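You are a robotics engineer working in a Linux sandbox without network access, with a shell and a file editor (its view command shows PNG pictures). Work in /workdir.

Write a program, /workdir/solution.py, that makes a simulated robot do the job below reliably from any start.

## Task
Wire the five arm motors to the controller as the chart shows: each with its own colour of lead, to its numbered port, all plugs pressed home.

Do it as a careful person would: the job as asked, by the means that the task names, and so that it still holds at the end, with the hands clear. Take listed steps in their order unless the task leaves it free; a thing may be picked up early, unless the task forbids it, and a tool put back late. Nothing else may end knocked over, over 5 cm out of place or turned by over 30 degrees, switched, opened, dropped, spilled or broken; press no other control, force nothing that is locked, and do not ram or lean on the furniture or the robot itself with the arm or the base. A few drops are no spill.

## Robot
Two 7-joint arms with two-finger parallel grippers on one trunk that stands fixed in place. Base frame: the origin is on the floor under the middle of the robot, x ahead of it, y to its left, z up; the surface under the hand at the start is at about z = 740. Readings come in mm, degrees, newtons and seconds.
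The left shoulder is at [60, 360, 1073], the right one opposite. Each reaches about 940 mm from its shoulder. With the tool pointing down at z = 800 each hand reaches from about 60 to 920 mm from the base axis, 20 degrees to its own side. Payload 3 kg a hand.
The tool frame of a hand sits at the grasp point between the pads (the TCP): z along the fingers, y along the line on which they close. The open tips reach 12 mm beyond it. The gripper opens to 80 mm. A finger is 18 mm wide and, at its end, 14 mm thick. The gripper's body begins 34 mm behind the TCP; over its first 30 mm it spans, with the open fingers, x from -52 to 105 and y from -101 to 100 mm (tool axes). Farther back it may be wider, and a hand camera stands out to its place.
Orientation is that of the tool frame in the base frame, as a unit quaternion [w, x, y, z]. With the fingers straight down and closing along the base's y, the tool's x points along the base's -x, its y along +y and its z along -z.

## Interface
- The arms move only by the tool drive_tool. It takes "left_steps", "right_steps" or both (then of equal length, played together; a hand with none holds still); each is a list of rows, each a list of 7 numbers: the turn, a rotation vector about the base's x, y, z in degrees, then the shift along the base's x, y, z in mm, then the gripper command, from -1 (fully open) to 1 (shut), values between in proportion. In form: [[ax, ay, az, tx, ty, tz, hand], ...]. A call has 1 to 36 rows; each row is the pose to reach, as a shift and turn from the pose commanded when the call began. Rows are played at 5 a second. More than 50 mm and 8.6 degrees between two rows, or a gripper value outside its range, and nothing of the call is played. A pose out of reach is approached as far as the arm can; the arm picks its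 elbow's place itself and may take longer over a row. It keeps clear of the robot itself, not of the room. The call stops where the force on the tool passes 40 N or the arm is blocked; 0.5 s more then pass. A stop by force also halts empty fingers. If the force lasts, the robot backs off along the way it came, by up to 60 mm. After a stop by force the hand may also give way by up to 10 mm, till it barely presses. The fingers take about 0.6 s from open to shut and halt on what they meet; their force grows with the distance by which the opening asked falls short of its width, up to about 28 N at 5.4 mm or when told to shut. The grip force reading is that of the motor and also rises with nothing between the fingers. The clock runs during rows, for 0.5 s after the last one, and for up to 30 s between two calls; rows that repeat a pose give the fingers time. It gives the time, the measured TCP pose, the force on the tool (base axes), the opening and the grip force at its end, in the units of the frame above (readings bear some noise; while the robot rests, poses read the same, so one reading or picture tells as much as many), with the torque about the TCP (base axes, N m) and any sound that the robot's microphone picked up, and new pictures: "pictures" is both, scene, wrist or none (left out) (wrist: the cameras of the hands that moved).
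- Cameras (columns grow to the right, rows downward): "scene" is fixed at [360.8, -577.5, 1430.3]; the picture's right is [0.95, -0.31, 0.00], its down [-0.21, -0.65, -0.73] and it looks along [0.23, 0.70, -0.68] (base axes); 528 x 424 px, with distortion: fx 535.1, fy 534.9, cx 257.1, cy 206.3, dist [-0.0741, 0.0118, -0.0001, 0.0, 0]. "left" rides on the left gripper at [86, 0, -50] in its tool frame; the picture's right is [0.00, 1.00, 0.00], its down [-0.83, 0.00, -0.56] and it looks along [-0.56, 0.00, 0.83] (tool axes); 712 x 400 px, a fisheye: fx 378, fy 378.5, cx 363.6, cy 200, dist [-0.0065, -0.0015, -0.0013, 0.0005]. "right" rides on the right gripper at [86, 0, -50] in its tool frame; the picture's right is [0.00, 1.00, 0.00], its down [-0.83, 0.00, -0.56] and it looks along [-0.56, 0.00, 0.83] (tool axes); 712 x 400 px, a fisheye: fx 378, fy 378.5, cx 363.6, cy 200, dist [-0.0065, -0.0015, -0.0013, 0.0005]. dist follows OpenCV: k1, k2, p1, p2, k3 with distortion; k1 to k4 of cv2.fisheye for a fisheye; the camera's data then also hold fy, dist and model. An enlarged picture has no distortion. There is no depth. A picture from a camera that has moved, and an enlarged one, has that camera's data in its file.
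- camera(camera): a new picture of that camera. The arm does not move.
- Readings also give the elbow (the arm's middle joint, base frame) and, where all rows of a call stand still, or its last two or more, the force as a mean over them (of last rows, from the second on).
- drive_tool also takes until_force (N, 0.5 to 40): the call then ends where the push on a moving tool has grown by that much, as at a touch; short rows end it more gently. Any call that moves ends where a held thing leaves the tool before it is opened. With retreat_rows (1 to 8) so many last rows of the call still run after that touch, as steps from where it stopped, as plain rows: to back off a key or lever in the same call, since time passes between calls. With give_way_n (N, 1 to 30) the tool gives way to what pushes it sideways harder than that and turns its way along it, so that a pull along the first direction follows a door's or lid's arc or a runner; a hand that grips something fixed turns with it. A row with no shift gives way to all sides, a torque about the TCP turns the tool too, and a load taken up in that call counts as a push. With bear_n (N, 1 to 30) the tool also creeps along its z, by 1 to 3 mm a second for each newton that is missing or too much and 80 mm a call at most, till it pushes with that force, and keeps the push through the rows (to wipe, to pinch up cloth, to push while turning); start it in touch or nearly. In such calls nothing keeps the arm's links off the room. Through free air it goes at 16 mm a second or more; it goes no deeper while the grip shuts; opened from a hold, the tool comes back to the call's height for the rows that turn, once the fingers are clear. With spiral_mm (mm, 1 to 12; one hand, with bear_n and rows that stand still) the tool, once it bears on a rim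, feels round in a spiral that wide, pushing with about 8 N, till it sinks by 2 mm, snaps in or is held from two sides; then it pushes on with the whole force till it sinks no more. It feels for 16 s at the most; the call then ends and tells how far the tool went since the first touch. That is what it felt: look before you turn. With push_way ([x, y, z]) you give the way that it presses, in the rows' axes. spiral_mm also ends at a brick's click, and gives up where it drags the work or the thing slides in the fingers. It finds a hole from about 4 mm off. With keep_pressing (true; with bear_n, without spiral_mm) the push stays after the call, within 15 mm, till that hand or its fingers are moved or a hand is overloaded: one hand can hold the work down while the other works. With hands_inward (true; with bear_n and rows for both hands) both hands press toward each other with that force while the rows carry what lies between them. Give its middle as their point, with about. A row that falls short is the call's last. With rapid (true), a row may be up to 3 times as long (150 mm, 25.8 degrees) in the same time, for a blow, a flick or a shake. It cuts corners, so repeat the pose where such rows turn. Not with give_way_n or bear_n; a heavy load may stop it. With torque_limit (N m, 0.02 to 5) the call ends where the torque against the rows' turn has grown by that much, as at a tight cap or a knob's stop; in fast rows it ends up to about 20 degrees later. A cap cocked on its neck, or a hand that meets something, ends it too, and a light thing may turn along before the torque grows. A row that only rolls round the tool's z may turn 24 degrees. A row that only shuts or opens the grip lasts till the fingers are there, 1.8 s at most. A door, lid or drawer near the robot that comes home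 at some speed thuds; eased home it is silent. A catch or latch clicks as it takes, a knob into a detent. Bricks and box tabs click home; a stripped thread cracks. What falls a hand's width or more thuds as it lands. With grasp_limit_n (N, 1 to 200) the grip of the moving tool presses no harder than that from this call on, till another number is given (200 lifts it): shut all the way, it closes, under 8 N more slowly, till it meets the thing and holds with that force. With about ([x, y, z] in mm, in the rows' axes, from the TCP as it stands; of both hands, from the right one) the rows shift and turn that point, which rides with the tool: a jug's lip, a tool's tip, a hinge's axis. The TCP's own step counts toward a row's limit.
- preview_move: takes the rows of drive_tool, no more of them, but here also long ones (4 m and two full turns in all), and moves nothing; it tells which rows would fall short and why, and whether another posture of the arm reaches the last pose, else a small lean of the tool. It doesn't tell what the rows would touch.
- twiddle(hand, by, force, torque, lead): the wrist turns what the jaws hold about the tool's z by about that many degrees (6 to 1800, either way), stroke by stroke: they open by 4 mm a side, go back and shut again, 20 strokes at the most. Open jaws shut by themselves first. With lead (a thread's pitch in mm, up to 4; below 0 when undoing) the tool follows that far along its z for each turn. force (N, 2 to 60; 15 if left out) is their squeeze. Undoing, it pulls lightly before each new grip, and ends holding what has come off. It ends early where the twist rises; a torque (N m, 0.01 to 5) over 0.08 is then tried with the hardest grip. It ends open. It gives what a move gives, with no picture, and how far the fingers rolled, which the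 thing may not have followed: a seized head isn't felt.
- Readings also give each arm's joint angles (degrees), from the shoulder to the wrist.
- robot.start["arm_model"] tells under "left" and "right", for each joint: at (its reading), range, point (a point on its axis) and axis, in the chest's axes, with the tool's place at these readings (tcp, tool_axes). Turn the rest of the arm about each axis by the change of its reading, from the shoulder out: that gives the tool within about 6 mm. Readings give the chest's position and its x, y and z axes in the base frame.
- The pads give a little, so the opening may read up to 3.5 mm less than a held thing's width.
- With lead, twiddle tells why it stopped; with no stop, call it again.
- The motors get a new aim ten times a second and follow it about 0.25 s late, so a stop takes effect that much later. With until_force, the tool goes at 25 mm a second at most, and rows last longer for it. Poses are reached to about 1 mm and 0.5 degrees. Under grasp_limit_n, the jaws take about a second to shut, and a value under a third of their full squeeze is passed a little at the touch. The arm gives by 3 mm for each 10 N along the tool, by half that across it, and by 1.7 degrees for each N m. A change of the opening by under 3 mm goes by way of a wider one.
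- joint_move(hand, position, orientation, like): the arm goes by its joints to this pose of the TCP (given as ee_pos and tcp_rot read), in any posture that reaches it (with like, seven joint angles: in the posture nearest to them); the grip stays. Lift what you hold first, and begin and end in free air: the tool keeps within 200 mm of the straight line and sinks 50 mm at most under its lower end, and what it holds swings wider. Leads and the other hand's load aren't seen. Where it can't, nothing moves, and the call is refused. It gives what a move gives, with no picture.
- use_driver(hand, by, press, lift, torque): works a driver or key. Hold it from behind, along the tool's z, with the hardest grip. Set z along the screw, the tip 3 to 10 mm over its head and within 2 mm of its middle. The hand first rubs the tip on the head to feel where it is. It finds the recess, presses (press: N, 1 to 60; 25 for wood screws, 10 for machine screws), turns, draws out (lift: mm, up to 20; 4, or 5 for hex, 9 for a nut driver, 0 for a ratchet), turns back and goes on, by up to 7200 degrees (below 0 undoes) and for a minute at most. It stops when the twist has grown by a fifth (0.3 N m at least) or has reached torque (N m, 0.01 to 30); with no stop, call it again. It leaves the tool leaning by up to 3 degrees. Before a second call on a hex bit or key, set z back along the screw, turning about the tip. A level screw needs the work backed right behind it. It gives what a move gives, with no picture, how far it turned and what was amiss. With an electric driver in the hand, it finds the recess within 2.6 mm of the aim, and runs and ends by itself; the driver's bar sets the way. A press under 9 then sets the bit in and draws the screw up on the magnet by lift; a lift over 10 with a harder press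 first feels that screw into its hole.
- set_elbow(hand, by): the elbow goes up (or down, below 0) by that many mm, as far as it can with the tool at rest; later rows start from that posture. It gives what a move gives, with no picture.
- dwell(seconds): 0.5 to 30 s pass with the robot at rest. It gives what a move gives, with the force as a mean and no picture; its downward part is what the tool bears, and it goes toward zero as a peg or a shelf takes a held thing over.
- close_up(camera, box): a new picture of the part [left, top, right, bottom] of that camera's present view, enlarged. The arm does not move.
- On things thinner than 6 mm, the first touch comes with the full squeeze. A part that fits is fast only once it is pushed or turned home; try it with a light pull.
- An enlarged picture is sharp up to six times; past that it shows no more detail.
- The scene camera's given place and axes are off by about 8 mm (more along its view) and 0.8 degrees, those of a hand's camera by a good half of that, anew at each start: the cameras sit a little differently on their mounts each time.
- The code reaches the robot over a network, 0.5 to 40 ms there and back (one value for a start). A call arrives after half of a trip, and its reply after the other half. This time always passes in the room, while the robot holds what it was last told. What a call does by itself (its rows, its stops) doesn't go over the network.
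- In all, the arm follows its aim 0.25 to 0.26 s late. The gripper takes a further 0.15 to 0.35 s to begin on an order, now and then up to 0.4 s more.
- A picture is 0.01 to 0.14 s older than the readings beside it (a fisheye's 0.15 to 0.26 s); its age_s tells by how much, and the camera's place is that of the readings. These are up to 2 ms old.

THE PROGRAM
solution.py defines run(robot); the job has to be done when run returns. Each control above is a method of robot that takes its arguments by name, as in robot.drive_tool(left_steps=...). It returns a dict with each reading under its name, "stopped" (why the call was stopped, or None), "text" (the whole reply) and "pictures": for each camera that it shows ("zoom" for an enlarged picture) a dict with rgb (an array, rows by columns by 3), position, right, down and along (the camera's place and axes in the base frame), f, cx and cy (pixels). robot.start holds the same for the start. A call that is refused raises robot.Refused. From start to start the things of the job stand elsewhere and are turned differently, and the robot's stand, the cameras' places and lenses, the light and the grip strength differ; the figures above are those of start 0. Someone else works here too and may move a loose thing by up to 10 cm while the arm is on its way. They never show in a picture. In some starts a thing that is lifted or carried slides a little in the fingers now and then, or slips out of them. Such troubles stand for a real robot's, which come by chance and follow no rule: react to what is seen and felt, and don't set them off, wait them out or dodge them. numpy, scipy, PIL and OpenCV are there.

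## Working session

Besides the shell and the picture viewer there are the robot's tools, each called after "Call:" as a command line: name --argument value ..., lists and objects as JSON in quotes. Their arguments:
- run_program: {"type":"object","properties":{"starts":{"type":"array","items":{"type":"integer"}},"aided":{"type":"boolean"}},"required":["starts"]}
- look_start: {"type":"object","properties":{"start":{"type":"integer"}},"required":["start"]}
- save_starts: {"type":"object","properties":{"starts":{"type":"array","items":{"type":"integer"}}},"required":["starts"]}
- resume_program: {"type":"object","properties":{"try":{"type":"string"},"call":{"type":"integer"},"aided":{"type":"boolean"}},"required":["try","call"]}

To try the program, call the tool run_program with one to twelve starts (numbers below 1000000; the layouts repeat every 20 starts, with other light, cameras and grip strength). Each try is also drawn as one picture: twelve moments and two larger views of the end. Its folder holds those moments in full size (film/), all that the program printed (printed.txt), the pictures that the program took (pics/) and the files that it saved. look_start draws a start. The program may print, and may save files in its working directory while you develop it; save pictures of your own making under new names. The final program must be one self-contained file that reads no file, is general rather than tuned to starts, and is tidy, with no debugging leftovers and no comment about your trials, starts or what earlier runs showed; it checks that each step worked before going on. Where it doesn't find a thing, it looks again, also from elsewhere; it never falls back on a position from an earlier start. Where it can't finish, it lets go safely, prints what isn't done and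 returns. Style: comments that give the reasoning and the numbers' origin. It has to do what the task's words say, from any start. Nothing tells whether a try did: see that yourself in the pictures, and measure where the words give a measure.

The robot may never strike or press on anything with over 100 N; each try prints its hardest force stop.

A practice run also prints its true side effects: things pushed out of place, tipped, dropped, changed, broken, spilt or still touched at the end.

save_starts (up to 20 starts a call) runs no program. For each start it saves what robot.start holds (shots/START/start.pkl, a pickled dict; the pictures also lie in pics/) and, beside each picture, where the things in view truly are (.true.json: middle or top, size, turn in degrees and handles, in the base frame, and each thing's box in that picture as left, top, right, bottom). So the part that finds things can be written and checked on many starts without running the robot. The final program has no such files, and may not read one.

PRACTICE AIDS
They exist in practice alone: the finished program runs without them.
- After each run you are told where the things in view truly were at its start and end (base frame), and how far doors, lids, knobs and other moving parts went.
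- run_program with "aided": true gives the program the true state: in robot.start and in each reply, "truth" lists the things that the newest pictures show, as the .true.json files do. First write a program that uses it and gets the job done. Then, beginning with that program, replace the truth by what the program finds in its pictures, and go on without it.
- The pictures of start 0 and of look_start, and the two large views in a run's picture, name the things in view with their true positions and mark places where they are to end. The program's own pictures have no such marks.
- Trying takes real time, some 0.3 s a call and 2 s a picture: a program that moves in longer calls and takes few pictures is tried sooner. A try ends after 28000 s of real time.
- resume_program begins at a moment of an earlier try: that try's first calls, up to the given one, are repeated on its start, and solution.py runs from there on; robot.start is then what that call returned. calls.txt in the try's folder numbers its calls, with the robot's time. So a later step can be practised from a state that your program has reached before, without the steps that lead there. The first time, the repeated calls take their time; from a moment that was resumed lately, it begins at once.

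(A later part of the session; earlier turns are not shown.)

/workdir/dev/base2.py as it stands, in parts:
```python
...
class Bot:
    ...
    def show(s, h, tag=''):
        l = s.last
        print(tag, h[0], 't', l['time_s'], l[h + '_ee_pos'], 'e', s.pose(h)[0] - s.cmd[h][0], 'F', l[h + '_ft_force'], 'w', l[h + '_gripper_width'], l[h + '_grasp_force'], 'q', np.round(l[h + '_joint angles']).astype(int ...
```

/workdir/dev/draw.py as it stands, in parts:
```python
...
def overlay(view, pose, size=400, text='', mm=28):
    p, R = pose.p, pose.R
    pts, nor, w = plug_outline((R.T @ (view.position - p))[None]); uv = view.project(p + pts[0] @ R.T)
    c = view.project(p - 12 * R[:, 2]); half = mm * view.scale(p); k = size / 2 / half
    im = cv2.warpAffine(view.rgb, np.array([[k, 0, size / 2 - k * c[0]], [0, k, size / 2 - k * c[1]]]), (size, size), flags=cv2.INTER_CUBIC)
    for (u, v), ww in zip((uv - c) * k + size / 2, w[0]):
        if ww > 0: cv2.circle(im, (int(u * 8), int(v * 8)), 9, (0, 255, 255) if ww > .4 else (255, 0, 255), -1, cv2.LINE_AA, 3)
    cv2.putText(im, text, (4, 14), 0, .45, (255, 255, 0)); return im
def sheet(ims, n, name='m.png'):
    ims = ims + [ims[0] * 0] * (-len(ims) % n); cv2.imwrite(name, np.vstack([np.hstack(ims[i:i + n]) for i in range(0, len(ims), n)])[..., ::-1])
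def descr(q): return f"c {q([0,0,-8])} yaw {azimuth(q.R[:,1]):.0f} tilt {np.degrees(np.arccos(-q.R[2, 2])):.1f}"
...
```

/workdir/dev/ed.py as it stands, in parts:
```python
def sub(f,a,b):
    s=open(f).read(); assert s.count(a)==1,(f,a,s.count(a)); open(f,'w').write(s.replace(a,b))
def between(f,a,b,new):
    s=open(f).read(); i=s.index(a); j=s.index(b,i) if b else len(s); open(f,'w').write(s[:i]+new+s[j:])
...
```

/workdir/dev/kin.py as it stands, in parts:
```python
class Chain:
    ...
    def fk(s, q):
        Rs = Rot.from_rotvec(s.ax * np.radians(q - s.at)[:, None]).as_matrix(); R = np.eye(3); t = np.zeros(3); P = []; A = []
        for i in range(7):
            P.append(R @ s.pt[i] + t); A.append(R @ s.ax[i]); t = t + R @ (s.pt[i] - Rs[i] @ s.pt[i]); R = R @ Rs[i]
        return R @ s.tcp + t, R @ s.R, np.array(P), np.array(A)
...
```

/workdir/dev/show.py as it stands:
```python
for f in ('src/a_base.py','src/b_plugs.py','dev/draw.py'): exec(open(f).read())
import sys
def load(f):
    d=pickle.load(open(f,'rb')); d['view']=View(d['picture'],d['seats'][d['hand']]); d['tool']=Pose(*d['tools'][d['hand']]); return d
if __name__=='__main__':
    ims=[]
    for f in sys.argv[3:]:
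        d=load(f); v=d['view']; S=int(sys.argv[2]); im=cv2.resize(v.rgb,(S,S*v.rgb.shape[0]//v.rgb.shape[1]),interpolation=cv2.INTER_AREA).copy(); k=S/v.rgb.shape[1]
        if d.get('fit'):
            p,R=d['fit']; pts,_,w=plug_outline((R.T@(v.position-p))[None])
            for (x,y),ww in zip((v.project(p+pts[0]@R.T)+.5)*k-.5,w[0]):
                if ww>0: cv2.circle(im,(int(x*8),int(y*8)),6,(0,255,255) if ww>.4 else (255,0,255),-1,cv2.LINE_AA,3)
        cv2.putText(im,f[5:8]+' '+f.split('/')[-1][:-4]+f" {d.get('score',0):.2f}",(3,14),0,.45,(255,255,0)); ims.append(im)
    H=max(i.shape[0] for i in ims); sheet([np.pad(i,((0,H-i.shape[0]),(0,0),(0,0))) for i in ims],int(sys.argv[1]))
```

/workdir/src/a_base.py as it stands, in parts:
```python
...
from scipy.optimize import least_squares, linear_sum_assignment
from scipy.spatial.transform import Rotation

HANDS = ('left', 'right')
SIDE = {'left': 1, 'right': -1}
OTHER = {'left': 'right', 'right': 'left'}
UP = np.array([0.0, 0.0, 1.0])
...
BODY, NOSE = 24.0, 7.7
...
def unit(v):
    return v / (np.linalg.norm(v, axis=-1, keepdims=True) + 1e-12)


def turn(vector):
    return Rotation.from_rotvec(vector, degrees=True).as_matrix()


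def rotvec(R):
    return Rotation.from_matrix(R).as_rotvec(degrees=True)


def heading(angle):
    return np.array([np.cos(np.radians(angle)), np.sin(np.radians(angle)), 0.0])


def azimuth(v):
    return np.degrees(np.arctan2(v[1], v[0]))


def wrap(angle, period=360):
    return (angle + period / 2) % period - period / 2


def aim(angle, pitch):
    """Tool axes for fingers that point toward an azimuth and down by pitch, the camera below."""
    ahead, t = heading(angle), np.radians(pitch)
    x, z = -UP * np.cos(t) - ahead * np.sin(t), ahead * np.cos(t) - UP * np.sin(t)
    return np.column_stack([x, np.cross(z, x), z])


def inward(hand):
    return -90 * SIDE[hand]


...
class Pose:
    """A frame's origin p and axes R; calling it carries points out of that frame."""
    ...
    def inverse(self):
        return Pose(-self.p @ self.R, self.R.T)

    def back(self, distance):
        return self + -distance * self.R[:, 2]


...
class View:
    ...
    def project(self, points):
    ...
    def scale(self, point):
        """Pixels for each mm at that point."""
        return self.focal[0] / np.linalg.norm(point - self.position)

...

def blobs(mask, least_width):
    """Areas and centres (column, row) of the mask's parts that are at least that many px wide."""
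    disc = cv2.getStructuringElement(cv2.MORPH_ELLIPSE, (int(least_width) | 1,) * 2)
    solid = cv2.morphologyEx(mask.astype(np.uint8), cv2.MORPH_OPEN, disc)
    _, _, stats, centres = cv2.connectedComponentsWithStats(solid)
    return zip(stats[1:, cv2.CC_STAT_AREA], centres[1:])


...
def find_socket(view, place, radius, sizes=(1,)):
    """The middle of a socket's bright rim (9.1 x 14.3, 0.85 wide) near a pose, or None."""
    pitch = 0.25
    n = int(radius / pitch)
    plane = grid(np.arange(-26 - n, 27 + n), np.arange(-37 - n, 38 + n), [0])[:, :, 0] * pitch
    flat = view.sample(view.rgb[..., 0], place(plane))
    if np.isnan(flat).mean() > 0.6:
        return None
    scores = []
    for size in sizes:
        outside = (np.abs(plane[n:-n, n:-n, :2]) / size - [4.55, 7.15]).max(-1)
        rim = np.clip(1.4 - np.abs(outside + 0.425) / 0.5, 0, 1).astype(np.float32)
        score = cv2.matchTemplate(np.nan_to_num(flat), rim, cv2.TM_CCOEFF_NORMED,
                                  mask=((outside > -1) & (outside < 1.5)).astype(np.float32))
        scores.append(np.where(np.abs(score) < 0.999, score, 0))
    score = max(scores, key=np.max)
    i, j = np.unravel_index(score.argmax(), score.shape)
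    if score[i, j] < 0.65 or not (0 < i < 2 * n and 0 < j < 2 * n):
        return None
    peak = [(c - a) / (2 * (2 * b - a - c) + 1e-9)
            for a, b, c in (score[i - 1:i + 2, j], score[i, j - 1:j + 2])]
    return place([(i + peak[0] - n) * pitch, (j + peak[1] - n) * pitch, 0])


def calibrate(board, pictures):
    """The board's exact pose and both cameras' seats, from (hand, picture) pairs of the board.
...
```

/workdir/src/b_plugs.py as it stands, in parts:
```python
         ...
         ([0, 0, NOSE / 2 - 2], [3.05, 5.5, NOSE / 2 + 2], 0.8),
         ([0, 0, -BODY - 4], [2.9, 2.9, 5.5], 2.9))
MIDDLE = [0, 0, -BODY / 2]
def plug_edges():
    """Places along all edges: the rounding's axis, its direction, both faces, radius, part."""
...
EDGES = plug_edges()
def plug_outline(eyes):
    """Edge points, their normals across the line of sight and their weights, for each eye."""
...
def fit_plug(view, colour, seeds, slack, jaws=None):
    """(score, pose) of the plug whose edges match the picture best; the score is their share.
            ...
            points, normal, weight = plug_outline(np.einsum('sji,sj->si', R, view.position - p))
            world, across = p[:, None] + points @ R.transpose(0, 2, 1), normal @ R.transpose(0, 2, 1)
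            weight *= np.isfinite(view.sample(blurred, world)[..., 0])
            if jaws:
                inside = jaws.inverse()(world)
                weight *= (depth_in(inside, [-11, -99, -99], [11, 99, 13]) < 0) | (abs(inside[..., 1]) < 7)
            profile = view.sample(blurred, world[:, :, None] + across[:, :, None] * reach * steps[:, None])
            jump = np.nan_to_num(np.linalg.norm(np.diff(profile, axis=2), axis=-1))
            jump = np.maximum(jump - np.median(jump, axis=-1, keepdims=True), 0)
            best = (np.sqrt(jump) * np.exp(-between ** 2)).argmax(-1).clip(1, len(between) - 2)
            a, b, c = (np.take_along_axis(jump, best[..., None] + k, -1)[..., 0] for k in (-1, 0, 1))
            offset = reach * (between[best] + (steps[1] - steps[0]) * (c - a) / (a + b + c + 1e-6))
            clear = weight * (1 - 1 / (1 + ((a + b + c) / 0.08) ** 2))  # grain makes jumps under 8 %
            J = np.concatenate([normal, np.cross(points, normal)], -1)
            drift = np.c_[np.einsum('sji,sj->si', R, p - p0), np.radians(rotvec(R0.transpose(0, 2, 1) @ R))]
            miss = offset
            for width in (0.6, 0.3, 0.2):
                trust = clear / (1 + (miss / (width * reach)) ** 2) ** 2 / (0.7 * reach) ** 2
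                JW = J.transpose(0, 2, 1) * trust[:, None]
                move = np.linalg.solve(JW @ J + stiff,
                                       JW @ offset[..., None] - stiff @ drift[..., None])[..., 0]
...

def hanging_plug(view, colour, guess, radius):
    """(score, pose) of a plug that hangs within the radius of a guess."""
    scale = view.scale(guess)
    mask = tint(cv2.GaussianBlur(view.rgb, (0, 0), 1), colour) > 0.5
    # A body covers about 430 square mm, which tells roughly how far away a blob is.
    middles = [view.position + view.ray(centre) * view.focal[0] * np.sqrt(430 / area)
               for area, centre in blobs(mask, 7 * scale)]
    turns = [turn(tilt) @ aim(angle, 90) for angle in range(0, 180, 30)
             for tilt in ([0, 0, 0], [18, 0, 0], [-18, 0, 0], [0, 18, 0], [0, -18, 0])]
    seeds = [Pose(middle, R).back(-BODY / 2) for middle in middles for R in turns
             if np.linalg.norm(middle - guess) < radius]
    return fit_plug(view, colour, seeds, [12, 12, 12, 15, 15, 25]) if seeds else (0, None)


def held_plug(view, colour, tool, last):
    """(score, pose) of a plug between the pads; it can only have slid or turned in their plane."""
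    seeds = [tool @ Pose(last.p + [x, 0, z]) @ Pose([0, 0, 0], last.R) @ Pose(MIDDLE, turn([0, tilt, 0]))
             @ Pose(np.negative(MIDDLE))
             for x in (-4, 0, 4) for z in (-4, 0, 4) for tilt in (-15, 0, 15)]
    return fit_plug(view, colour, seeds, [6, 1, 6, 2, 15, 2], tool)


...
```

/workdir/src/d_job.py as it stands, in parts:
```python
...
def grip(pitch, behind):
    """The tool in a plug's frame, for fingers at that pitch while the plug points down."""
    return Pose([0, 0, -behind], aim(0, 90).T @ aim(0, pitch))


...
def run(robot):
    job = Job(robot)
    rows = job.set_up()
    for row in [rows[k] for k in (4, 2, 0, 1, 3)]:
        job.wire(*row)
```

```bash
cd /workdir; cat > dev/body.py <<'EOF'
for f in ('src/a_base.py','src/b_plugs.py','src/c_arms.py','src/d_job.py','dev/draw.py'): exec(open(f).read())
Rot=Rotation; exec(open('dev/kin.py').read())
start=pickle.load(open('shots/0/start.pkl','rb')); CH={h:Chain(start,h) for h in HANDS}
def spheres(h,q,sign=1):
    p,R,P,A=CH[h].fk(np.array(q,float))
    # wrist centre: nearest point of j6 axis to j5 axis
    t=np.linalg.lstsq(np.c_[A[4],-A[5]],P[5]-P[4],rcond=None)[0]; W=P[4]+t[0]*A[4]
    f=A[4]*np.sign((W-P[3])@A[4]); S=[]; names=[]
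    for s in (40,60,80): S.append([*(W+sign*A[5]*s),50]); names.append('bulge')
    for s in (40,80,120): S.append([*(W+sign*A[5]*75-f*s),32]); names.append('slim')
    for s in (170,220,280,340): S.append([*(W-f*s),60]); names.append('fore')
    S.append([*W,50]); names.append('l6'); T=Pose(p,R)
    for z in (-130,-170,-210,-240): S.append([*T([0,0,z]),48]); names.append('l7')
    for y in np.linspace(-80,80,7):
        for z in (-57,-80): S.append([*T([0,y,z]),24]); names.append('hand')
    S.append([*T([97,0,-70]),22]); names.append('cam'); S.append([*T([-38,0,-70]),22]); names.append('box')
    return np.array(S),names
def clear(ql,qr,sign=1):
    a,na=spheres('left',ql,sign); b,nb=spheres('right',qr,sign)
    d=np.linalg.norm(a[:,None,:3]-b[None,:,:3],axis=-1)-a[:,None,3]-b[None,:,3]; i,j=np.unravel_index(d.argmin(),d.shape)
    return round(d.min()),na[i],nb[j]
if __name__=='__main__':
    for s in (1,-1):
        print(s)
        print(clear([43,-9,1,126,-4,43,11],[138,5,-108,146,102,50,-148],s))
        print(clear([57,0,-16,110,20,77,-110],[20.8,2.0,4.2,141.9,87.2,54.6,-128.4],s), clear([57,0,-16,110,20,77,-110],[110,50,-92,143,111,98,-122],s))
        print(clear([62,-6,-24,141,51,32,-94],[38,-1,-4,141,90,42,-129],s), clear([44,48,-20,87,20,48,16],[106,66,-74,137,142,74,-114],s))
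        print(clear([52,-1,-12,105,21,75,-90],[30,21,-6,140,118,81,-154],s))
EOF
python3 dev/body.py
```

```text
1
(3, 'hand', 'bulge')
(1, 'hand', 'bulge') (1, 'hand', 'bulge')
(28, 'box', 'box') (67, 'hand', 'hand')
(113, 'box', 'fore')
-1
(41, 'hand', 'l6')
(66, 'hand', 'l6') (70, 'hand', 'l6')
(28, 'box', 'box') (50, 'bulge', 'box')
(113, 'box', 'fore')
```

```bash
cd /workdir; cat > dev/st1.py <<'EOF'
exec(open('dev/body.py').read().split("if __name__")[0])
Q0={'left':[27,-2,-24,119,-1,62,-88],'right':[18,0,-8,118,0,62,-80]}
def path(h,poses,q=None):
    q=Q0[h] if q is None else q; out=[]
    for P in poses:
        p0,R0,_,_=CH[h].fk(np.array(q,float)); rv=rotvec(P.R@R0.T)
        for k in np.linspace(0,1,6)[1:]:
            q=CH[h].ik(p0+(P.p-p0)*k,turn(rv*k)@R0,q)
            if q is None: return None
        out.append(q)
    return out
for x in (450,480):
  for az in (90,75,60):
    for hp in (70,):
      for taker in HANDS:
        holder=OTHER[taker]; a=-az*SIDE[taker]; spot=np.array([x,0,925.]); row=[]
        plug=Pose(spot,turn(heading(a+90)*-15)@aim(a,90))
        T=path(taker,[(Pose(spot,aim(a,90))@grip(15,10)).back(100),(plug@grip(45,20)).back(45),plug@grip(45,20)])
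        S=path(taker,[(Pose(spot,aim(a,90))@grip(15,10)).back(100),(Pose(spot,aim(a,90))@grip(0,-1)).back(45),Pose(spot,aim(a,90))@grip(-12,-1)])
        for tw in (-60,-30,0,30,60):
            R=aim(a+180+tw,hp); H=path(holder,[Pose(spot+[0,0,210],aim(inward(holder),70)),Pose(spot-40*unit(R[:,0]*[1,1,0])+210*UP,R)])
            if H is None or T is None: row.append(None); continue
            row.append(min(clear(*((q,H[-1]) if taker=='left' else (H[-1],q)))[0] for q in T))
        print(x,az,hp,taker,row,T and T[1].round(),S and [s[3:].round() for s in S[1:]])
EOF
python3 dev/st1.py
```

```text
450 90 70 left [40, 50, 80, 82, 60] [  47.   -0.  -20.  145.   92.   50. -138.] [array([ 143.,  109.,   91., -161.]), array([ 139.,  118.,  103., -164.])]
450 90 70 right [-12, 20, 25, 24, -9] [  32.   -1.   -5.  145.   92.   50. -138.] [array([ 143.,  107.,   87., -162.]), array([ 138.,  114.,   98., -166.])]
450 75 70 left [34, 46, 76, 77, 53] [  58.   -5.  -24.  149.  112.   37. -143.] [array([ 153.,  129.,   87., -164.]), array([ 147.,  138.,  102., -166.])]
450 75 70 right [-13, 15, 27, 30, -3] [  40.   -5.   -7.  149.  113.   38. -142.] [array([ 152.,  127.,   84., -167.]), array([ 146.,  134.,   98., -170.])]
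450 60 70 left [24, 41, 67, 67, 39] [  69.   -7.  -30.  149.  141.   25. -157.] [array([ 159.,  152.,   83., -169.]), array([ 152.,  161.,  100., -167.])]
450 60 70 right [-7, 11, 38, 37, 10] [  47.   -6.   -8.  149.  140.   27. -154.] [array([ 159.,  150.,   81., -172.]), array([ 151.,  155.,   97., -173.])]
480 90 70 left [42, 52, 82, 84, 63] [  44.    4.  -19.  140.   90.   53. -136.] [array([ 138.,  108.,   91., -159.]), array([ 134.,  116.,  102., -162.])]
480 90 70 right [-12, 21, 25, 23, -10] [  29.    3.   -4.  140.   90.   52. -136.] [array([ 138.,  106.,   86., -160.]), array([ 133.,  112.,   97., -164.])]
480 75 70 left [37, 48, 78, 79, 57] [  53.   -1.  -22.  145.  109.   39. -140.] [array([ 148.,  127.,   86., -163.]), array([ 142.,  136.,  100., -165.])]
480 75 70 right [-13, 17, 26, 27, -5] [  37.   -1.   -6.  145.  109.   39. -140.] [array([ 148.,  125.,   83., -165.]), array([ 141.,  132.,   96., -168.])]
480 60 70 left [27, 42, 71, 71, 45] [  63.   -3.  -26.  145.  135.   27. -152.] [array([ 155.,  150.,   82., -167.]), array([ 148.,  158.,   98., -167.])]
480 60 70 right [-10, 11, 34, 34, 7] [  44.   -3.   -7.  146.  135.   28. -151.] [array([ 154.,  148.,   80., -171.]), array([ 147.,  153.,   95., -172.])]
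```

```bash
cd /workdir; python3 dev/show.py 4 450 runs/013_start0/*hang*.pkl
```

```text
(no output)
```

View /workdir/m.png

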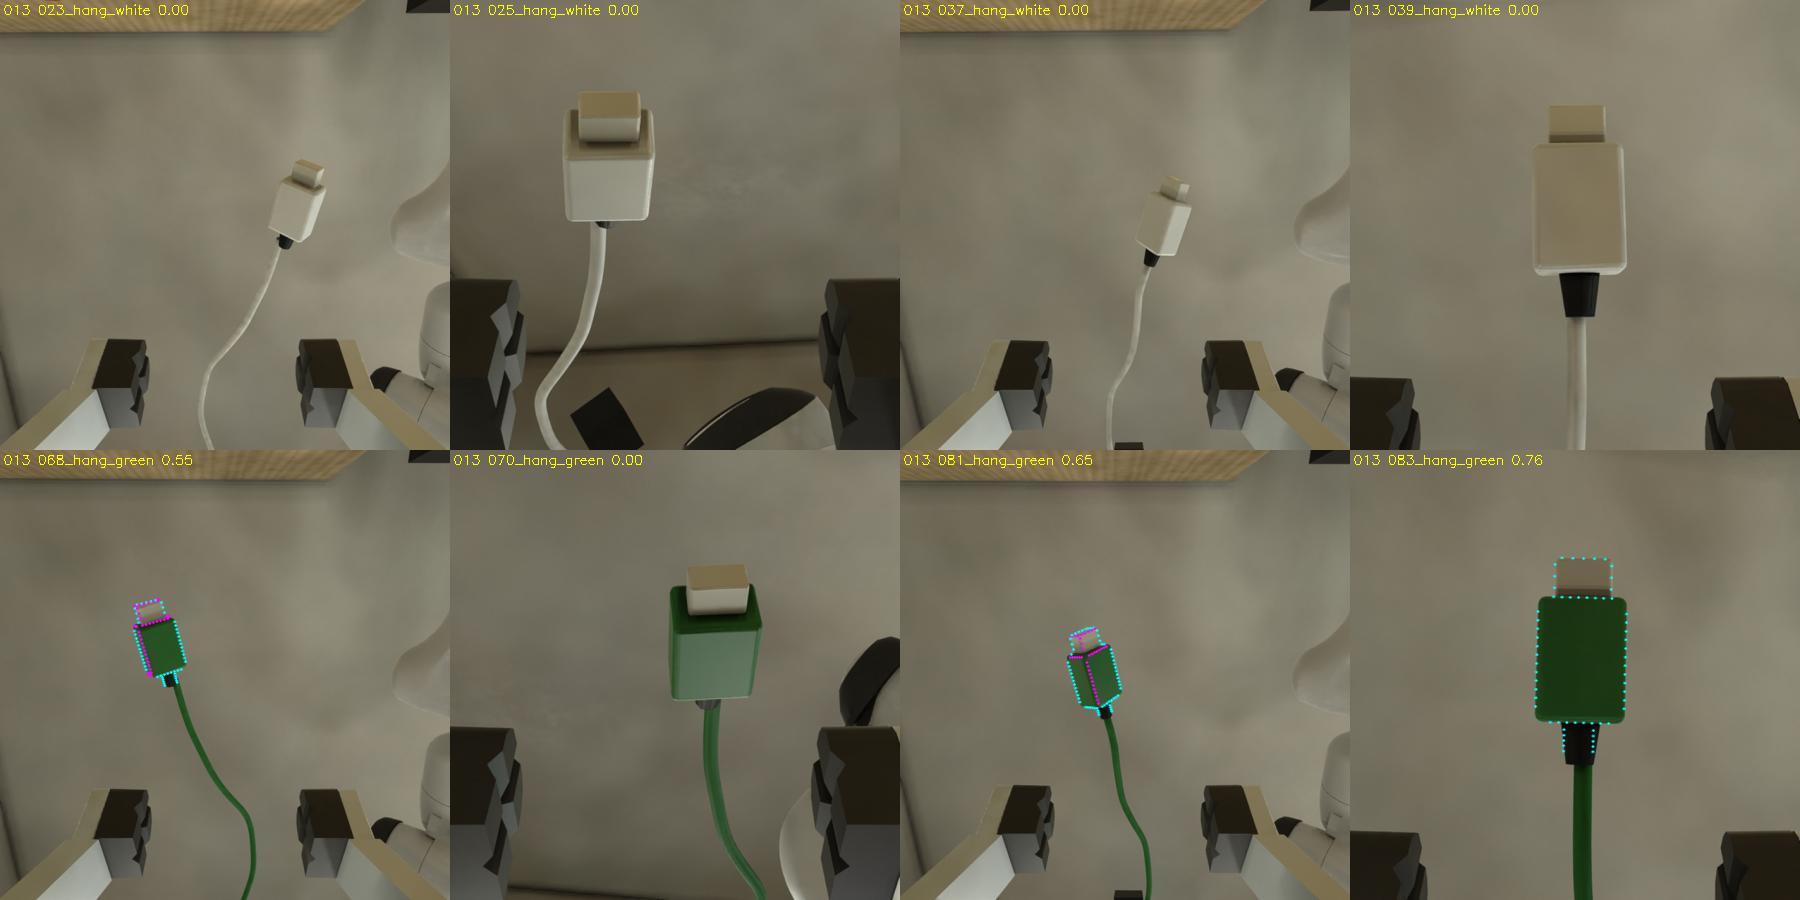

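```bash
cd /workdir; python3 dev/show.py 3 600 runs/013_start0/*held*.pkl; ls runs/011_start0/*.pkl runs/012*/*.pkl 2>/dev/null; ls runs
```

```text
runs/011_start0/011_calib_None.pkl
runs/011_start0/011_chart_None.pkl
runs/011_start0/013_lying_white.pkl
runs/011_start0/014_lying_white.pkl
runs/011_start0/016_lying_white.pkl
runs/011_start0/022_hang_white.pkl
runs/011_start0/024_hang_white.pkl
runs/011_start0/033_held_white.pkl
runs/011_start0/040_hang_white.pkl
runs/011_start0/042_hang_white.pkl
runs/011_start0/state_11.pkl
runs/011_start0/state_20.pkl
runs/011_start0/state_30.pkl
runs/011_start0/state_38.pkl
002_start0
003_start0
004_start0
004_start20
005_start0
006_start0
006_start20
007_start0
008_start0
009_start0
010_start3
011_start0
012_start0
013_start0
014_start0
```

View /workdir/m.png

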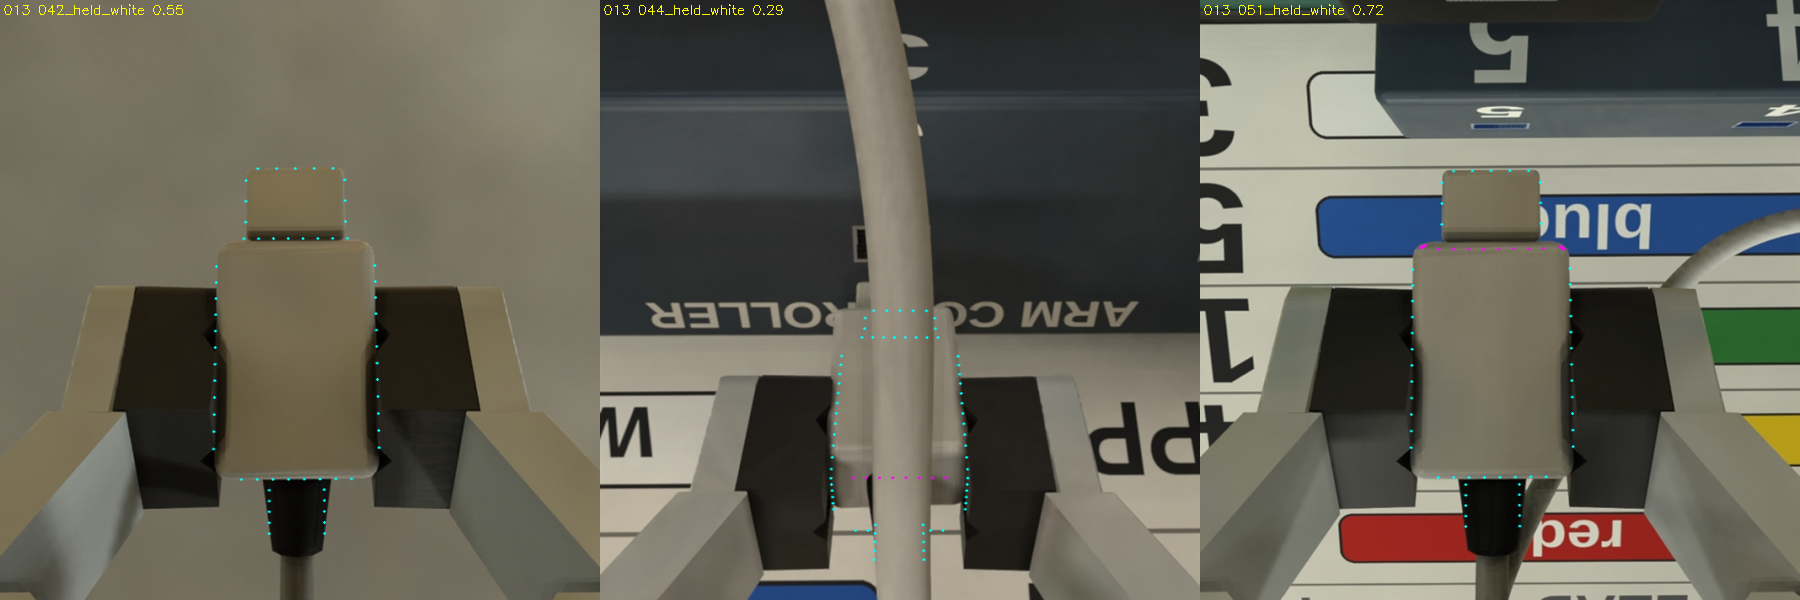

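```bash
cd /workdir; cat dev/ed.py; cat > dev/e1.py <<'EOF'
exec(open('dev/ed.py').read())
sub(B,"([0, 0, -BODY - 4], [2.9, 2.9, 5.5], 2.9))","([0, 0, -BODY - 3.5], [3.15, 3.15, 6.5], 3.15))")
between(B,"def hanging_plug(","def held_plug(",'''def hanging_plug(view, colour, guess):
    """(score, pose) of a plug that hangs somewhere in the view, about as the guess does.

    White plugs hardly differ from a wall, but their edges are sharp. So outlines of many
    attitudes and sizes are slid over the directions of the picture's edges, to seed the fit.
    """
    def direction(dx, dy):
        return np.stack([dx * dx - dy * dy, 2 * dx * dy], -1)  # doubled angles: the sign is lost

    middle = guess(MIDDLE)
    shrink = 0.8 / view.scale(middle)  # to 1.25 mm a pixel
    image = cv2.GaussianBlur(np.log(view.rgb + np.float32(20)), (0, 0), 1.2)
    field = direction(cv2.Scharr(image, -1, 1, 0), cv2.Scharr(image, -1, 0, 1)).sum(2)
    energy = np.linalg.norm(field, axis=-1, keepdims=True)
    field = cv2.resize(field / (energy + 12 * np.median(energy) + 0.01), None, None, shrink, shrink, cv2.INTER_AREA)
    field = cv2.GaussianBlur(field, (0, 0), 0.9)
    sight = middle - view.position
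    level = unit(np.cross(sight, UP))
    seeds = []
    for far, yaw, sway, nod in itertools.product((0.78, 0.88, 1, 1.13, 1.27), (0, 45, 90, 135),
                                                 range(-36, 37, 12), (-18, 0, 18)):
        R = turn(sway * np.cross(level, UP) + nod * level) @ turn(yaw * UP) @ guess.R
        pose = Pose(view.position + far * sight, R).back(-BODY / 2)
        points, normal, weight = (part[0] for part in plug_outline(pose.inverse()([view.position])))
        at = view.project(pose(points))
        pattern = np.zeros((61, 61, 2), np.float32)
        column, row = np.rint((at - view.project(middle)) * shrink + 30).astype(int).clip(0, 60).T
        np.add.at(pattern, (row, column),
                  direction(*unit(view.project(pose(points + 0.1 * normal)) - at).T) * weight[:, None])
        _, match, _, place = cv2.minMaxLoc(cv2.matchTemplate(field, pattern, cv2.TM_CCORR))
        ray = view.ray((np.add(place, 30.5)) / shrink)
        swing = turn(np.degrees(np.cross(unit(sight), ray)))
        seeds.append((match / weight.sum(), Pose(view.position + far * np.linalg.norm(sight) * ray, swing @ R)))
    seeds = [seed.back(-BODY / 2) for _, seed in sorted(seeds, key=lambda seed: -seed[0])[:100]]
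    return fit_plug(view, colour, seeds, [12, 12, 12, 15, 15, 25])


''')
sub(B,"""            jump = np.maximum(jump - np.median(jump, axis=-1, keepdims=True), 0)
""","""            faint = 0.02 + 4 * np.percentile(jump, 25)  # less than this is shading or grain
            jump = np.maximum(jump - np.median(jump, axis=-1, keepdims=True), 0)
""")
sub(B,"((a + b + c) / 0.08) ** 2))  # grain makes jumps under 8 %","((a + b + c) / faint) ** 2))")
EOF
python3 dev/e1.py; cat > dev/t5.py <<'EOF'
exec(open('dev/show.py').read().split("if __name__")[0])
noise=float(sys.argv[1]); ims=[]; rng=np.random.default_rng(0)
for f in sys.argv[2:]:
    d=load(f); v=d['view']
    if noise: v.rgb=np.clip(cv2.GaussianBlur(v.rgb,(0,0),1.2)+rng.normal(0,noise,v.rgb.shape),0,255).astype(np.uint8)
    g=d['guess']; g=Pose(*g) if isinstance(g,tuple) else Pose(g,aim(inward(d['hand']),90)).back(-12)
    t0=time.process_time(); s,q=hanging_plug(v,d['colour'],g); dt=time.process_time()-t0
    T=[t for t in d['truth'] if t['name']==d['colour']+' plug']; t=min(T,key=lambda t:np.linalg.norm(g.p-t['centre'])) if T else None
    print(f[5:8],f.split('/')[-1][:-4],f'{s:.2f} {dt:.1f}s',*((q([0,0,-8])-t['centre'],f"dyaw {wrap(azimuth(q.R[:,1])-t['yaw'],180):.0f} tilt {np.degrees(np.arccos(-q.R[2,2])):.0f}/{t.get('tilt')}") if t else (descr(q),)))
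    ims.append(overlay(v,q,300,f.split('/')[-1][:-4]+f' {s:.2f}'))
sheet(ims,6)
EOF
python3 dev/t5.py 0 runs/01[13]_start0/*hang*.pkl
```

```text
def sub(f,a,b):
    s=open(f).read(); assert s.count(a)==1,(f,a,s.count(a)); open(f,'w').write(s.replace(a,b))
def between(f,a,b,new):
    s=open(f).read(); i=s.index(a); j=s.index(b,i) if b else len(s); open(f,'w').write(s[:i]+new+s[j:])
A,B,C,D=['src/'+f for f in ('a_base.py','b_plugs.py','c_arms.py','d_job.py')]
011 022_hang_white 0.67 10.4s [-1.1 -5.9 -2.4] dyaw 1 tilt 13/12
011 024_hang_white 0.87 4.9s [-2.6 -1.6 -1. ] dyaw 0 tilt 11/10
011 040_hang_white 0.58 9.6s [-3.9  0.1 -0.4] dyaw -2 tilt 22/21
011 042_hang_white 0.44 4.5s [-26.6  16.9  15.2] dyaw 90 tilt 23/21
013 023_hang_white 0.67 9.0s [-1.8 -8.2 -0. ] dyaw 0 tilt 18/15
013 025_hang_white 0.40 4.5s [-4.9 -8.3 -1.7] dyaw 11 tilt 26/11
013 037_hang_white 0.53 10.2s [-1.1 -3.2 -0.4] dyaw -4 tilt 16/17
013 039_hang_white 0.67 4.6s [-1.2 -2.  -0.8] dyaw 2 tilt 17/17
013 068_hang_green 0.60 9.7s [ -0.5 -12.8  -1.9] dyaw 13 tilt 20/13
013 070_hang_green 0.72 5.0s [ 1.3 -2.4 -1.5] dyaw -0 tilt 11/11
013 081_hang_green 0.67 9.3s [-1.  -4.  -1.2] dyaw -4 tilt 13/13
013 083_hang_green 0.74 4.9s [ 0.2 -1.4 -0.4] dyaw -0 tilt 9/13
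```

```bash
cd /workdir; cat > dev/p1.py <<'EOF'
exec(open('dev/show.py').read().split("if __name__")[0])
import cProfile,pstats
d=load('runs/013_start0/023_hang_white.pkl'); g=Pose(d['guess'],aim(90,90)).back(-12)
cProfile.run("hanging_plug(d['view'],'white',g)",'p.out'); pstats.Stats('p.out').sort_stats('tottime').print_stats(8)
d=pickle.load(open('runs/013_start0/011_calib_None.pkl','rb'))
cProfile.run("calibrate(Pose(*d['board']),d['pictures'])",'p.out'); pstats.Stats('p.out').sort_stats('tottime').print_stats(8)
print(cv2.getNumThreads(), cv2.__version__, np.__version__)
EOF
python3 dev/p1.py | grep -v '^$' | cut -c1-150
```

```text
Mon Dec 21 20:10:40 2026    p.out
         238015 function calls in 10.234 seconds
   Ordered by: internal time
   List reduced from 198 to 8 due to restriction <8>
   ncalls  tottime  percall  cumtime  percall filename:lineno(function)
      420    8.225    0.020    8.225    0.020 {matchTemplate}
     7496    0.272    0.000    0.272    0.000 {method 'reduce' of 'numpy.ufunc' objects}
     1286    0.211    0.000    0.276    0.000 <string>:126(project)
      433    0.176    0.000    0.488    0.001 <string>:29(plug_outline)
        1    0.126    0.126   10.231   10.231 <string>:92(hanging_plug)
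        1    0.110    0.110    0.556    0.556 <string>:47(fit_plug)
      421    0.097    0.000    0.217    0.001 <string>:98(direction)
Mon Dec 21 20:10:56 2026    p.out
         304437 function calls (304356 primitive calls) in 16.447 seconds
   Ordered by: internal time
   List reduced from 228 to 8 due to restriction <8>
   ncalls  tottime  percall  cumtime  percall filename:lineno(function)
      239   13.616    0.057   13.616    0.057 {matchTemplate}
     7190    0.845    0.000    1.108    0.000 <string>:126(project)
     7310    0.244    0.000    0.247    0.000 <string>:92(__call__)
      120    0.154    0.001   15.149    0.126 <string>:225(find_socket)
     1159    0.150    0.000    1.134    0.001 <string>:258(misses)
     2100    0.144    0.000    0.144    0.000 {method 'astype' of 'numpy.ndarray' objects}
     8128    0.135    0.000    0.135    0.000 <string>:51(turn)
2 4.12.0 2.3.5
```

View /workdir/m.png

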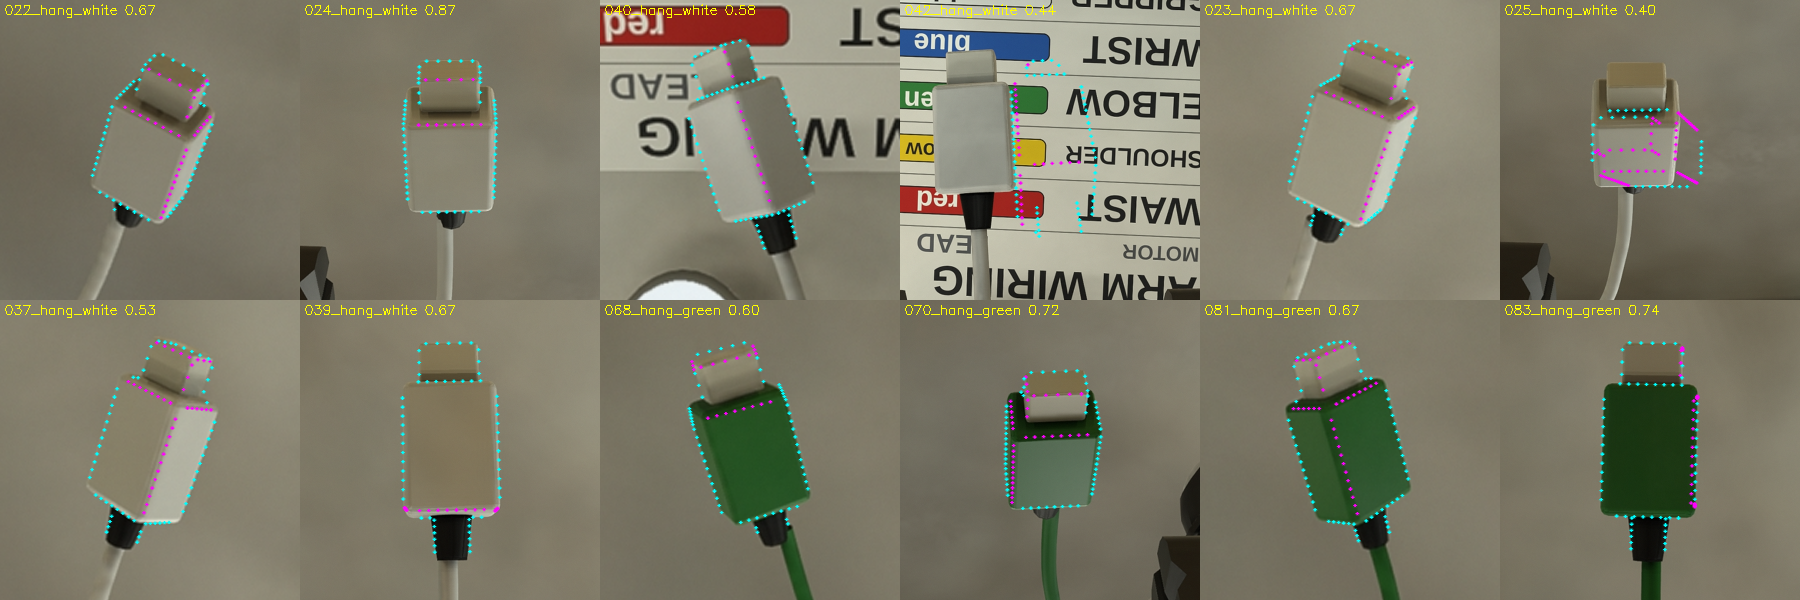

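```bash
cd /workdir; cat > dev/e1.py <<'EOF'
exec(open('dev/ed.py').read())
sub(A,"from scipy.spatial.transform","from scipy.signal import fftconvolve\nfrom scipy.spatial.transform")
sub(A,'''def blobs(mask''','''def correlate(image, pattern):
    return fftconvolve(image, pattern[::-1, ::-1].conj(), 'valid').real


def blobs(mask''')
between(A,"    scores = []\n    for size in sizes","    score = max(scores",'''    flat, scores = np.nan_to_num(flat).astype(float), []
    for size in sizes:
        outside = (np.abs(plane[n:-n, n:-n, :2]) / size - [4.55, 7.15]).max(-1)
        band = 1.0 * ((outside > -1) & (outside < 1.5))
        rim = np.clip(1.4 - np.abs(outside + 0.425) / 0.5, 0, 1)
        rim = band * (rim - np.average(rim, weights=band))
        spread = correlate(flat ** 2 + 1, band) - correlate(flat, band) ** 2 / band.sum()
        scores.append(correlate(flat, rim) / np.sqrt(spread * (rim ** 2).sum()))
''')
between(B,"    def direction(dx, dy):","    seeds = [seed.back",'''    middle = guess(MIDDLE)
    shrink = 0.8 / view.scale(middle)  # to 1.25 mm a pixel
    image = cv2.GaussianBlur(np.log(view.rgb + np.float32(20)), (0, 0), 1.2)
    # As a squared complex number a gradient keeps its direction and loses its sign.
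    field = ((cv2.Scharr(image, -1, 1, 0) + 1j * cv2.Scharr(image, -1, 0, 1)) ** 2).sum(2)
    field /= abs(field) + 12 * np.median(abs(field)) + 0.01
    field = cv2.resize(np.dstack([field.real, field.imag]), None, None, shrink, shrink, cv2.INTER_AREA)
    field = cv2.GaussianBlur(field, (0, 0), 0.9) @ np.complex64([1, 1j])
    sight = middle - view.position
    level = unit(np.cross(sight, UP))
    seeds = []
    for far, yaw, sway, nod in itertools.product((0.78, 0.88, 1, 1.13, 1.27), (0, 45, 90, 135),
                                                 range(-36, 37, 12), (-18, 0, 18)):
        R = turn(sway * np.cross(level, UP) + nod * level) @ turn(yaw * UP) @ guess.R
        pose = Pose(view.position + far * sight, R).back(-BODY / 2)
        points, normal, weight = (part[0] for part in plug_outline(pose.inverse()([view.position])))
        at = view.project(pose(points))
        pattern = np.zeros((51, 51), np.complex64)
        column, row = np.rint((at - view.project(middle)) * shrink + 25).astype(int).clip(0, 50).T
        np.add.at(pattern, (row, column), (unit(view.project(pose(points + 0.1 * normal)) - at) @ [1, 1j]) ** 2 * weight)
        _, match, _, place = cv2.minMaxLoc(correlate(field, pattern))
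        ray = view.ray(np.add(place, 25.5) / shrink)
        swing = turn(np.degrees(np.cross(unit(sight), ray)))
        seeds.append((match / np.sqrt(weight.sum()), Pose(view.position + far * np.linalg.norm(sight) * ray, swing @ R)))
''')
EOF
python3 dev/e1.py;python3 dev/p1.py | grep -v '^$' | cut -c1-150; python3 dev/t5.py 0 runs/01[13]_start0/*hang*.pkl
```

```text
Mon Dec 21 20:11:23 2026    p.out
         319515 function calls (319507 primitive calls) in 3.449 seconds
   Ordered by: internal time
   List reduced from 250 to 8 due to restriction <8>
   ncalls  tottime  percall  cumtime  percall filename:lineno(function)
     1260    1.102    0.001    1.102    0.001 {built-in method scipy.fft._pocketfft.pypocketfft.c2c}
     1286    0.341    0.000    0.414    0.000 <string>:127(project)
        1    0.241    0.241    3.448    3.448 <string>:92(hanging_plug)
     7495    0.172    0.000    0.172    0.000 {method 'reduce' of 'numpy.ufunc' objects}
      433    0.164    0.000    0.447    0.001 <string>:29(plug_outline)
        1    0.126    0.126    0.810    0.810 <string>:47(fit_plug)
        1    0.105    0.105    0.107    0.107 <string>:155(tint)
Mon Dec 21 20:11:28 2026    p.out
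         457517 function calls (457437 primitive calls) in 4.946 seconds
   Ordered by: internal time
   List reduced from 264 to 8 due to restriction <8>
   ncalls  tottime  percall  cumtime  percall filename:lineno(function)
     1434    1.329    0.001    1.329    0.001 {built-in method scipy.fft._pocketfft.pypocketfft.r2c}
      717    0.925    0.001    0.925    0.001 {built-in method scipy.fft._pocketfft.pypocketfft.c2r}
     6974    0.575    0.000    0.758    0.000 <string>:127(project)
     7094    0.180    0.000    0.182    0.000 <string>:93(__call__)
      120    0.171    0.001    4.073    0.034 <string>:230(find_socket)
     1702    0.103    0.000    0.103    0.000 {method 'astype' of 'numpy.ndarray' objects}
2 4.12.0 2.3.5
011 022_hang_white 0.68 2.4s [-1.1 -5.8 -2.3] dyaw 1 tilt 13/12
011 024_hang_white 0.87 1.7s [-2.6 -1.6 -1. ] dyaw 0 tilt 11/10
011 040_hang_white 0.57 2.4s [-4.   0.2 -0.4] dyaw -2 tilt 22/21
011 042_hang_white 0.47 1.5s [-31.    7.1   7.2] dyaw -7 tilt 20/21
013 023_hang_white 0.68 2.2s [-1.7 -8.3 -0.1] dyaw 0 tilt 18/15
013 025_hang_white 0.89 1.6s [-2.7 -2.5 -2. ] dyaw 1 tilt 11/11
013 037_hang_white 0.52 2.4s [-1.1 -3.3 -0.5] dyaw -4 tilt 16/17
013 039_hang_white 0.67 1.7s [-1.2 -1.9 -0.8] dyaw 2 tilt 17/17
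013 068_hang_green 0.60 2.9s [ -0.5 -12.7  -1.9] dyaw 13 tilt 20/13
013 070_hang_green 0.73 1.6s [ 1.3 -2.4 -1.4] dyaw -0 tilt 11/11
013 081_hang_green 0.66 2.7s [-1.  -4.  -1.2] dyaw -4 tilt 13/13
013 083_hang_green 0.79 1.5s [ 0.2 -1.2 -0.4] dyaw 0 tilt 9/13
```

```bash
cd /workdir; cat > dev/t6.py <<'EOF'
exec(open('dev/show.py').read().split("if __name__")[0])
data=[]
for f in sorted(glob.glob('runs/01[13]_start0/*hang*.pkl')):
    if '042' in f: continue
    d=load(f); v=d['view']; g=Pose(d['guess'],aim(inward(d['hand']),90)).back(-12); s,q=hanging_plug(v,d['colour'],g)
    t=min([t for t in d['truth'] if t['name']==d['colour']+' plug'],key=lambda t:np.linalg.norm(g.p-t['centre']))
    data.append((v,d['colour'],q,t))
def ev(x):
    global PARTS,EDGES
    hx,hy,L,r,nx,ny,N,nr=x
    PARTS=(([0,0,-L/2],[hx,hy,L/2],r),([0,0,N/2-2],[nx,ny,N/2+2],nr),([0,0,-L-3.5],[3.15,3.15,6.5],3.15)); EDGES=plug_edges()
    S=[];E=[]
    for v,c,q,t in data:
        ray=unit(q.p-v.position); s,p=fit_plug(v,c,[q+k*ray for k in (0,4,8)],[12,12,12,15,15,25]); S.append(s); E.append((p([0,0,-8])-t['centre'])@ray)
    return np.mean(S),np.array(E)
x=np.array([6.2,8.5,24,2.4,3.05,5.5,7.7,.8]); best,E=ev(x); print(best,E)
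for it,st in enumerate((.3,.3,.15,.15)):
    for k in (3,0,2,4,5,6,7):
        for sg in (-1,1):
            y=x.copy(); y[k]+=sg*st*(1.5 if k==3 else 1); s,e=ev(y)
            if s>best: x,best,E=y,s,e; break
    print(x.round(2).tolist(),round(best,3),E,flush=True)
EOF
timeout 550 python3 dev/t6.py
```

```text
0.6903642399689822 [-5.3 -2.2 -4.1 -7.3 -3.5 -3.2 -2.  -6.8 -1.8 -4.3 -1.4]
[6.2, 8.5, 23.7, 1.95, 3.35, 5.5, 7.7, 1.1] 0.7 [ -3.8  -1.6  -4.3  -6.4  -2.6  -3.2  -2.6 -12.3  -0.2  -1.8  -2.4]
[6.2, 8.5, 23.7, 1.95, 3.35, 5.5, 7.7, 1.1] 0.7 [ -3.8  -1.6  -4.3  -6.4  -2.6  -3.2  -2.6 -12.3  -0.2  -1.8  -2.4]
[6.2, 8.5, 23.55, 2.17, 3.35, 5.5, 7.7, 1.1] 0.704 [-5.3 -1.9 -5.7 -7.2 -3.  -4.4 -3.3 -5.8 -1.6 -2.7 -3.5]
[6.2, 8.5, 23.55, 2.17, 3.35, 5.5, 7.7, 1.1] 0.704 [-5.3 -1.9 -5.7 -7.2 -3.  -4.4 -3.3 -5.8 -1.6 -2.7 -3.5]
```

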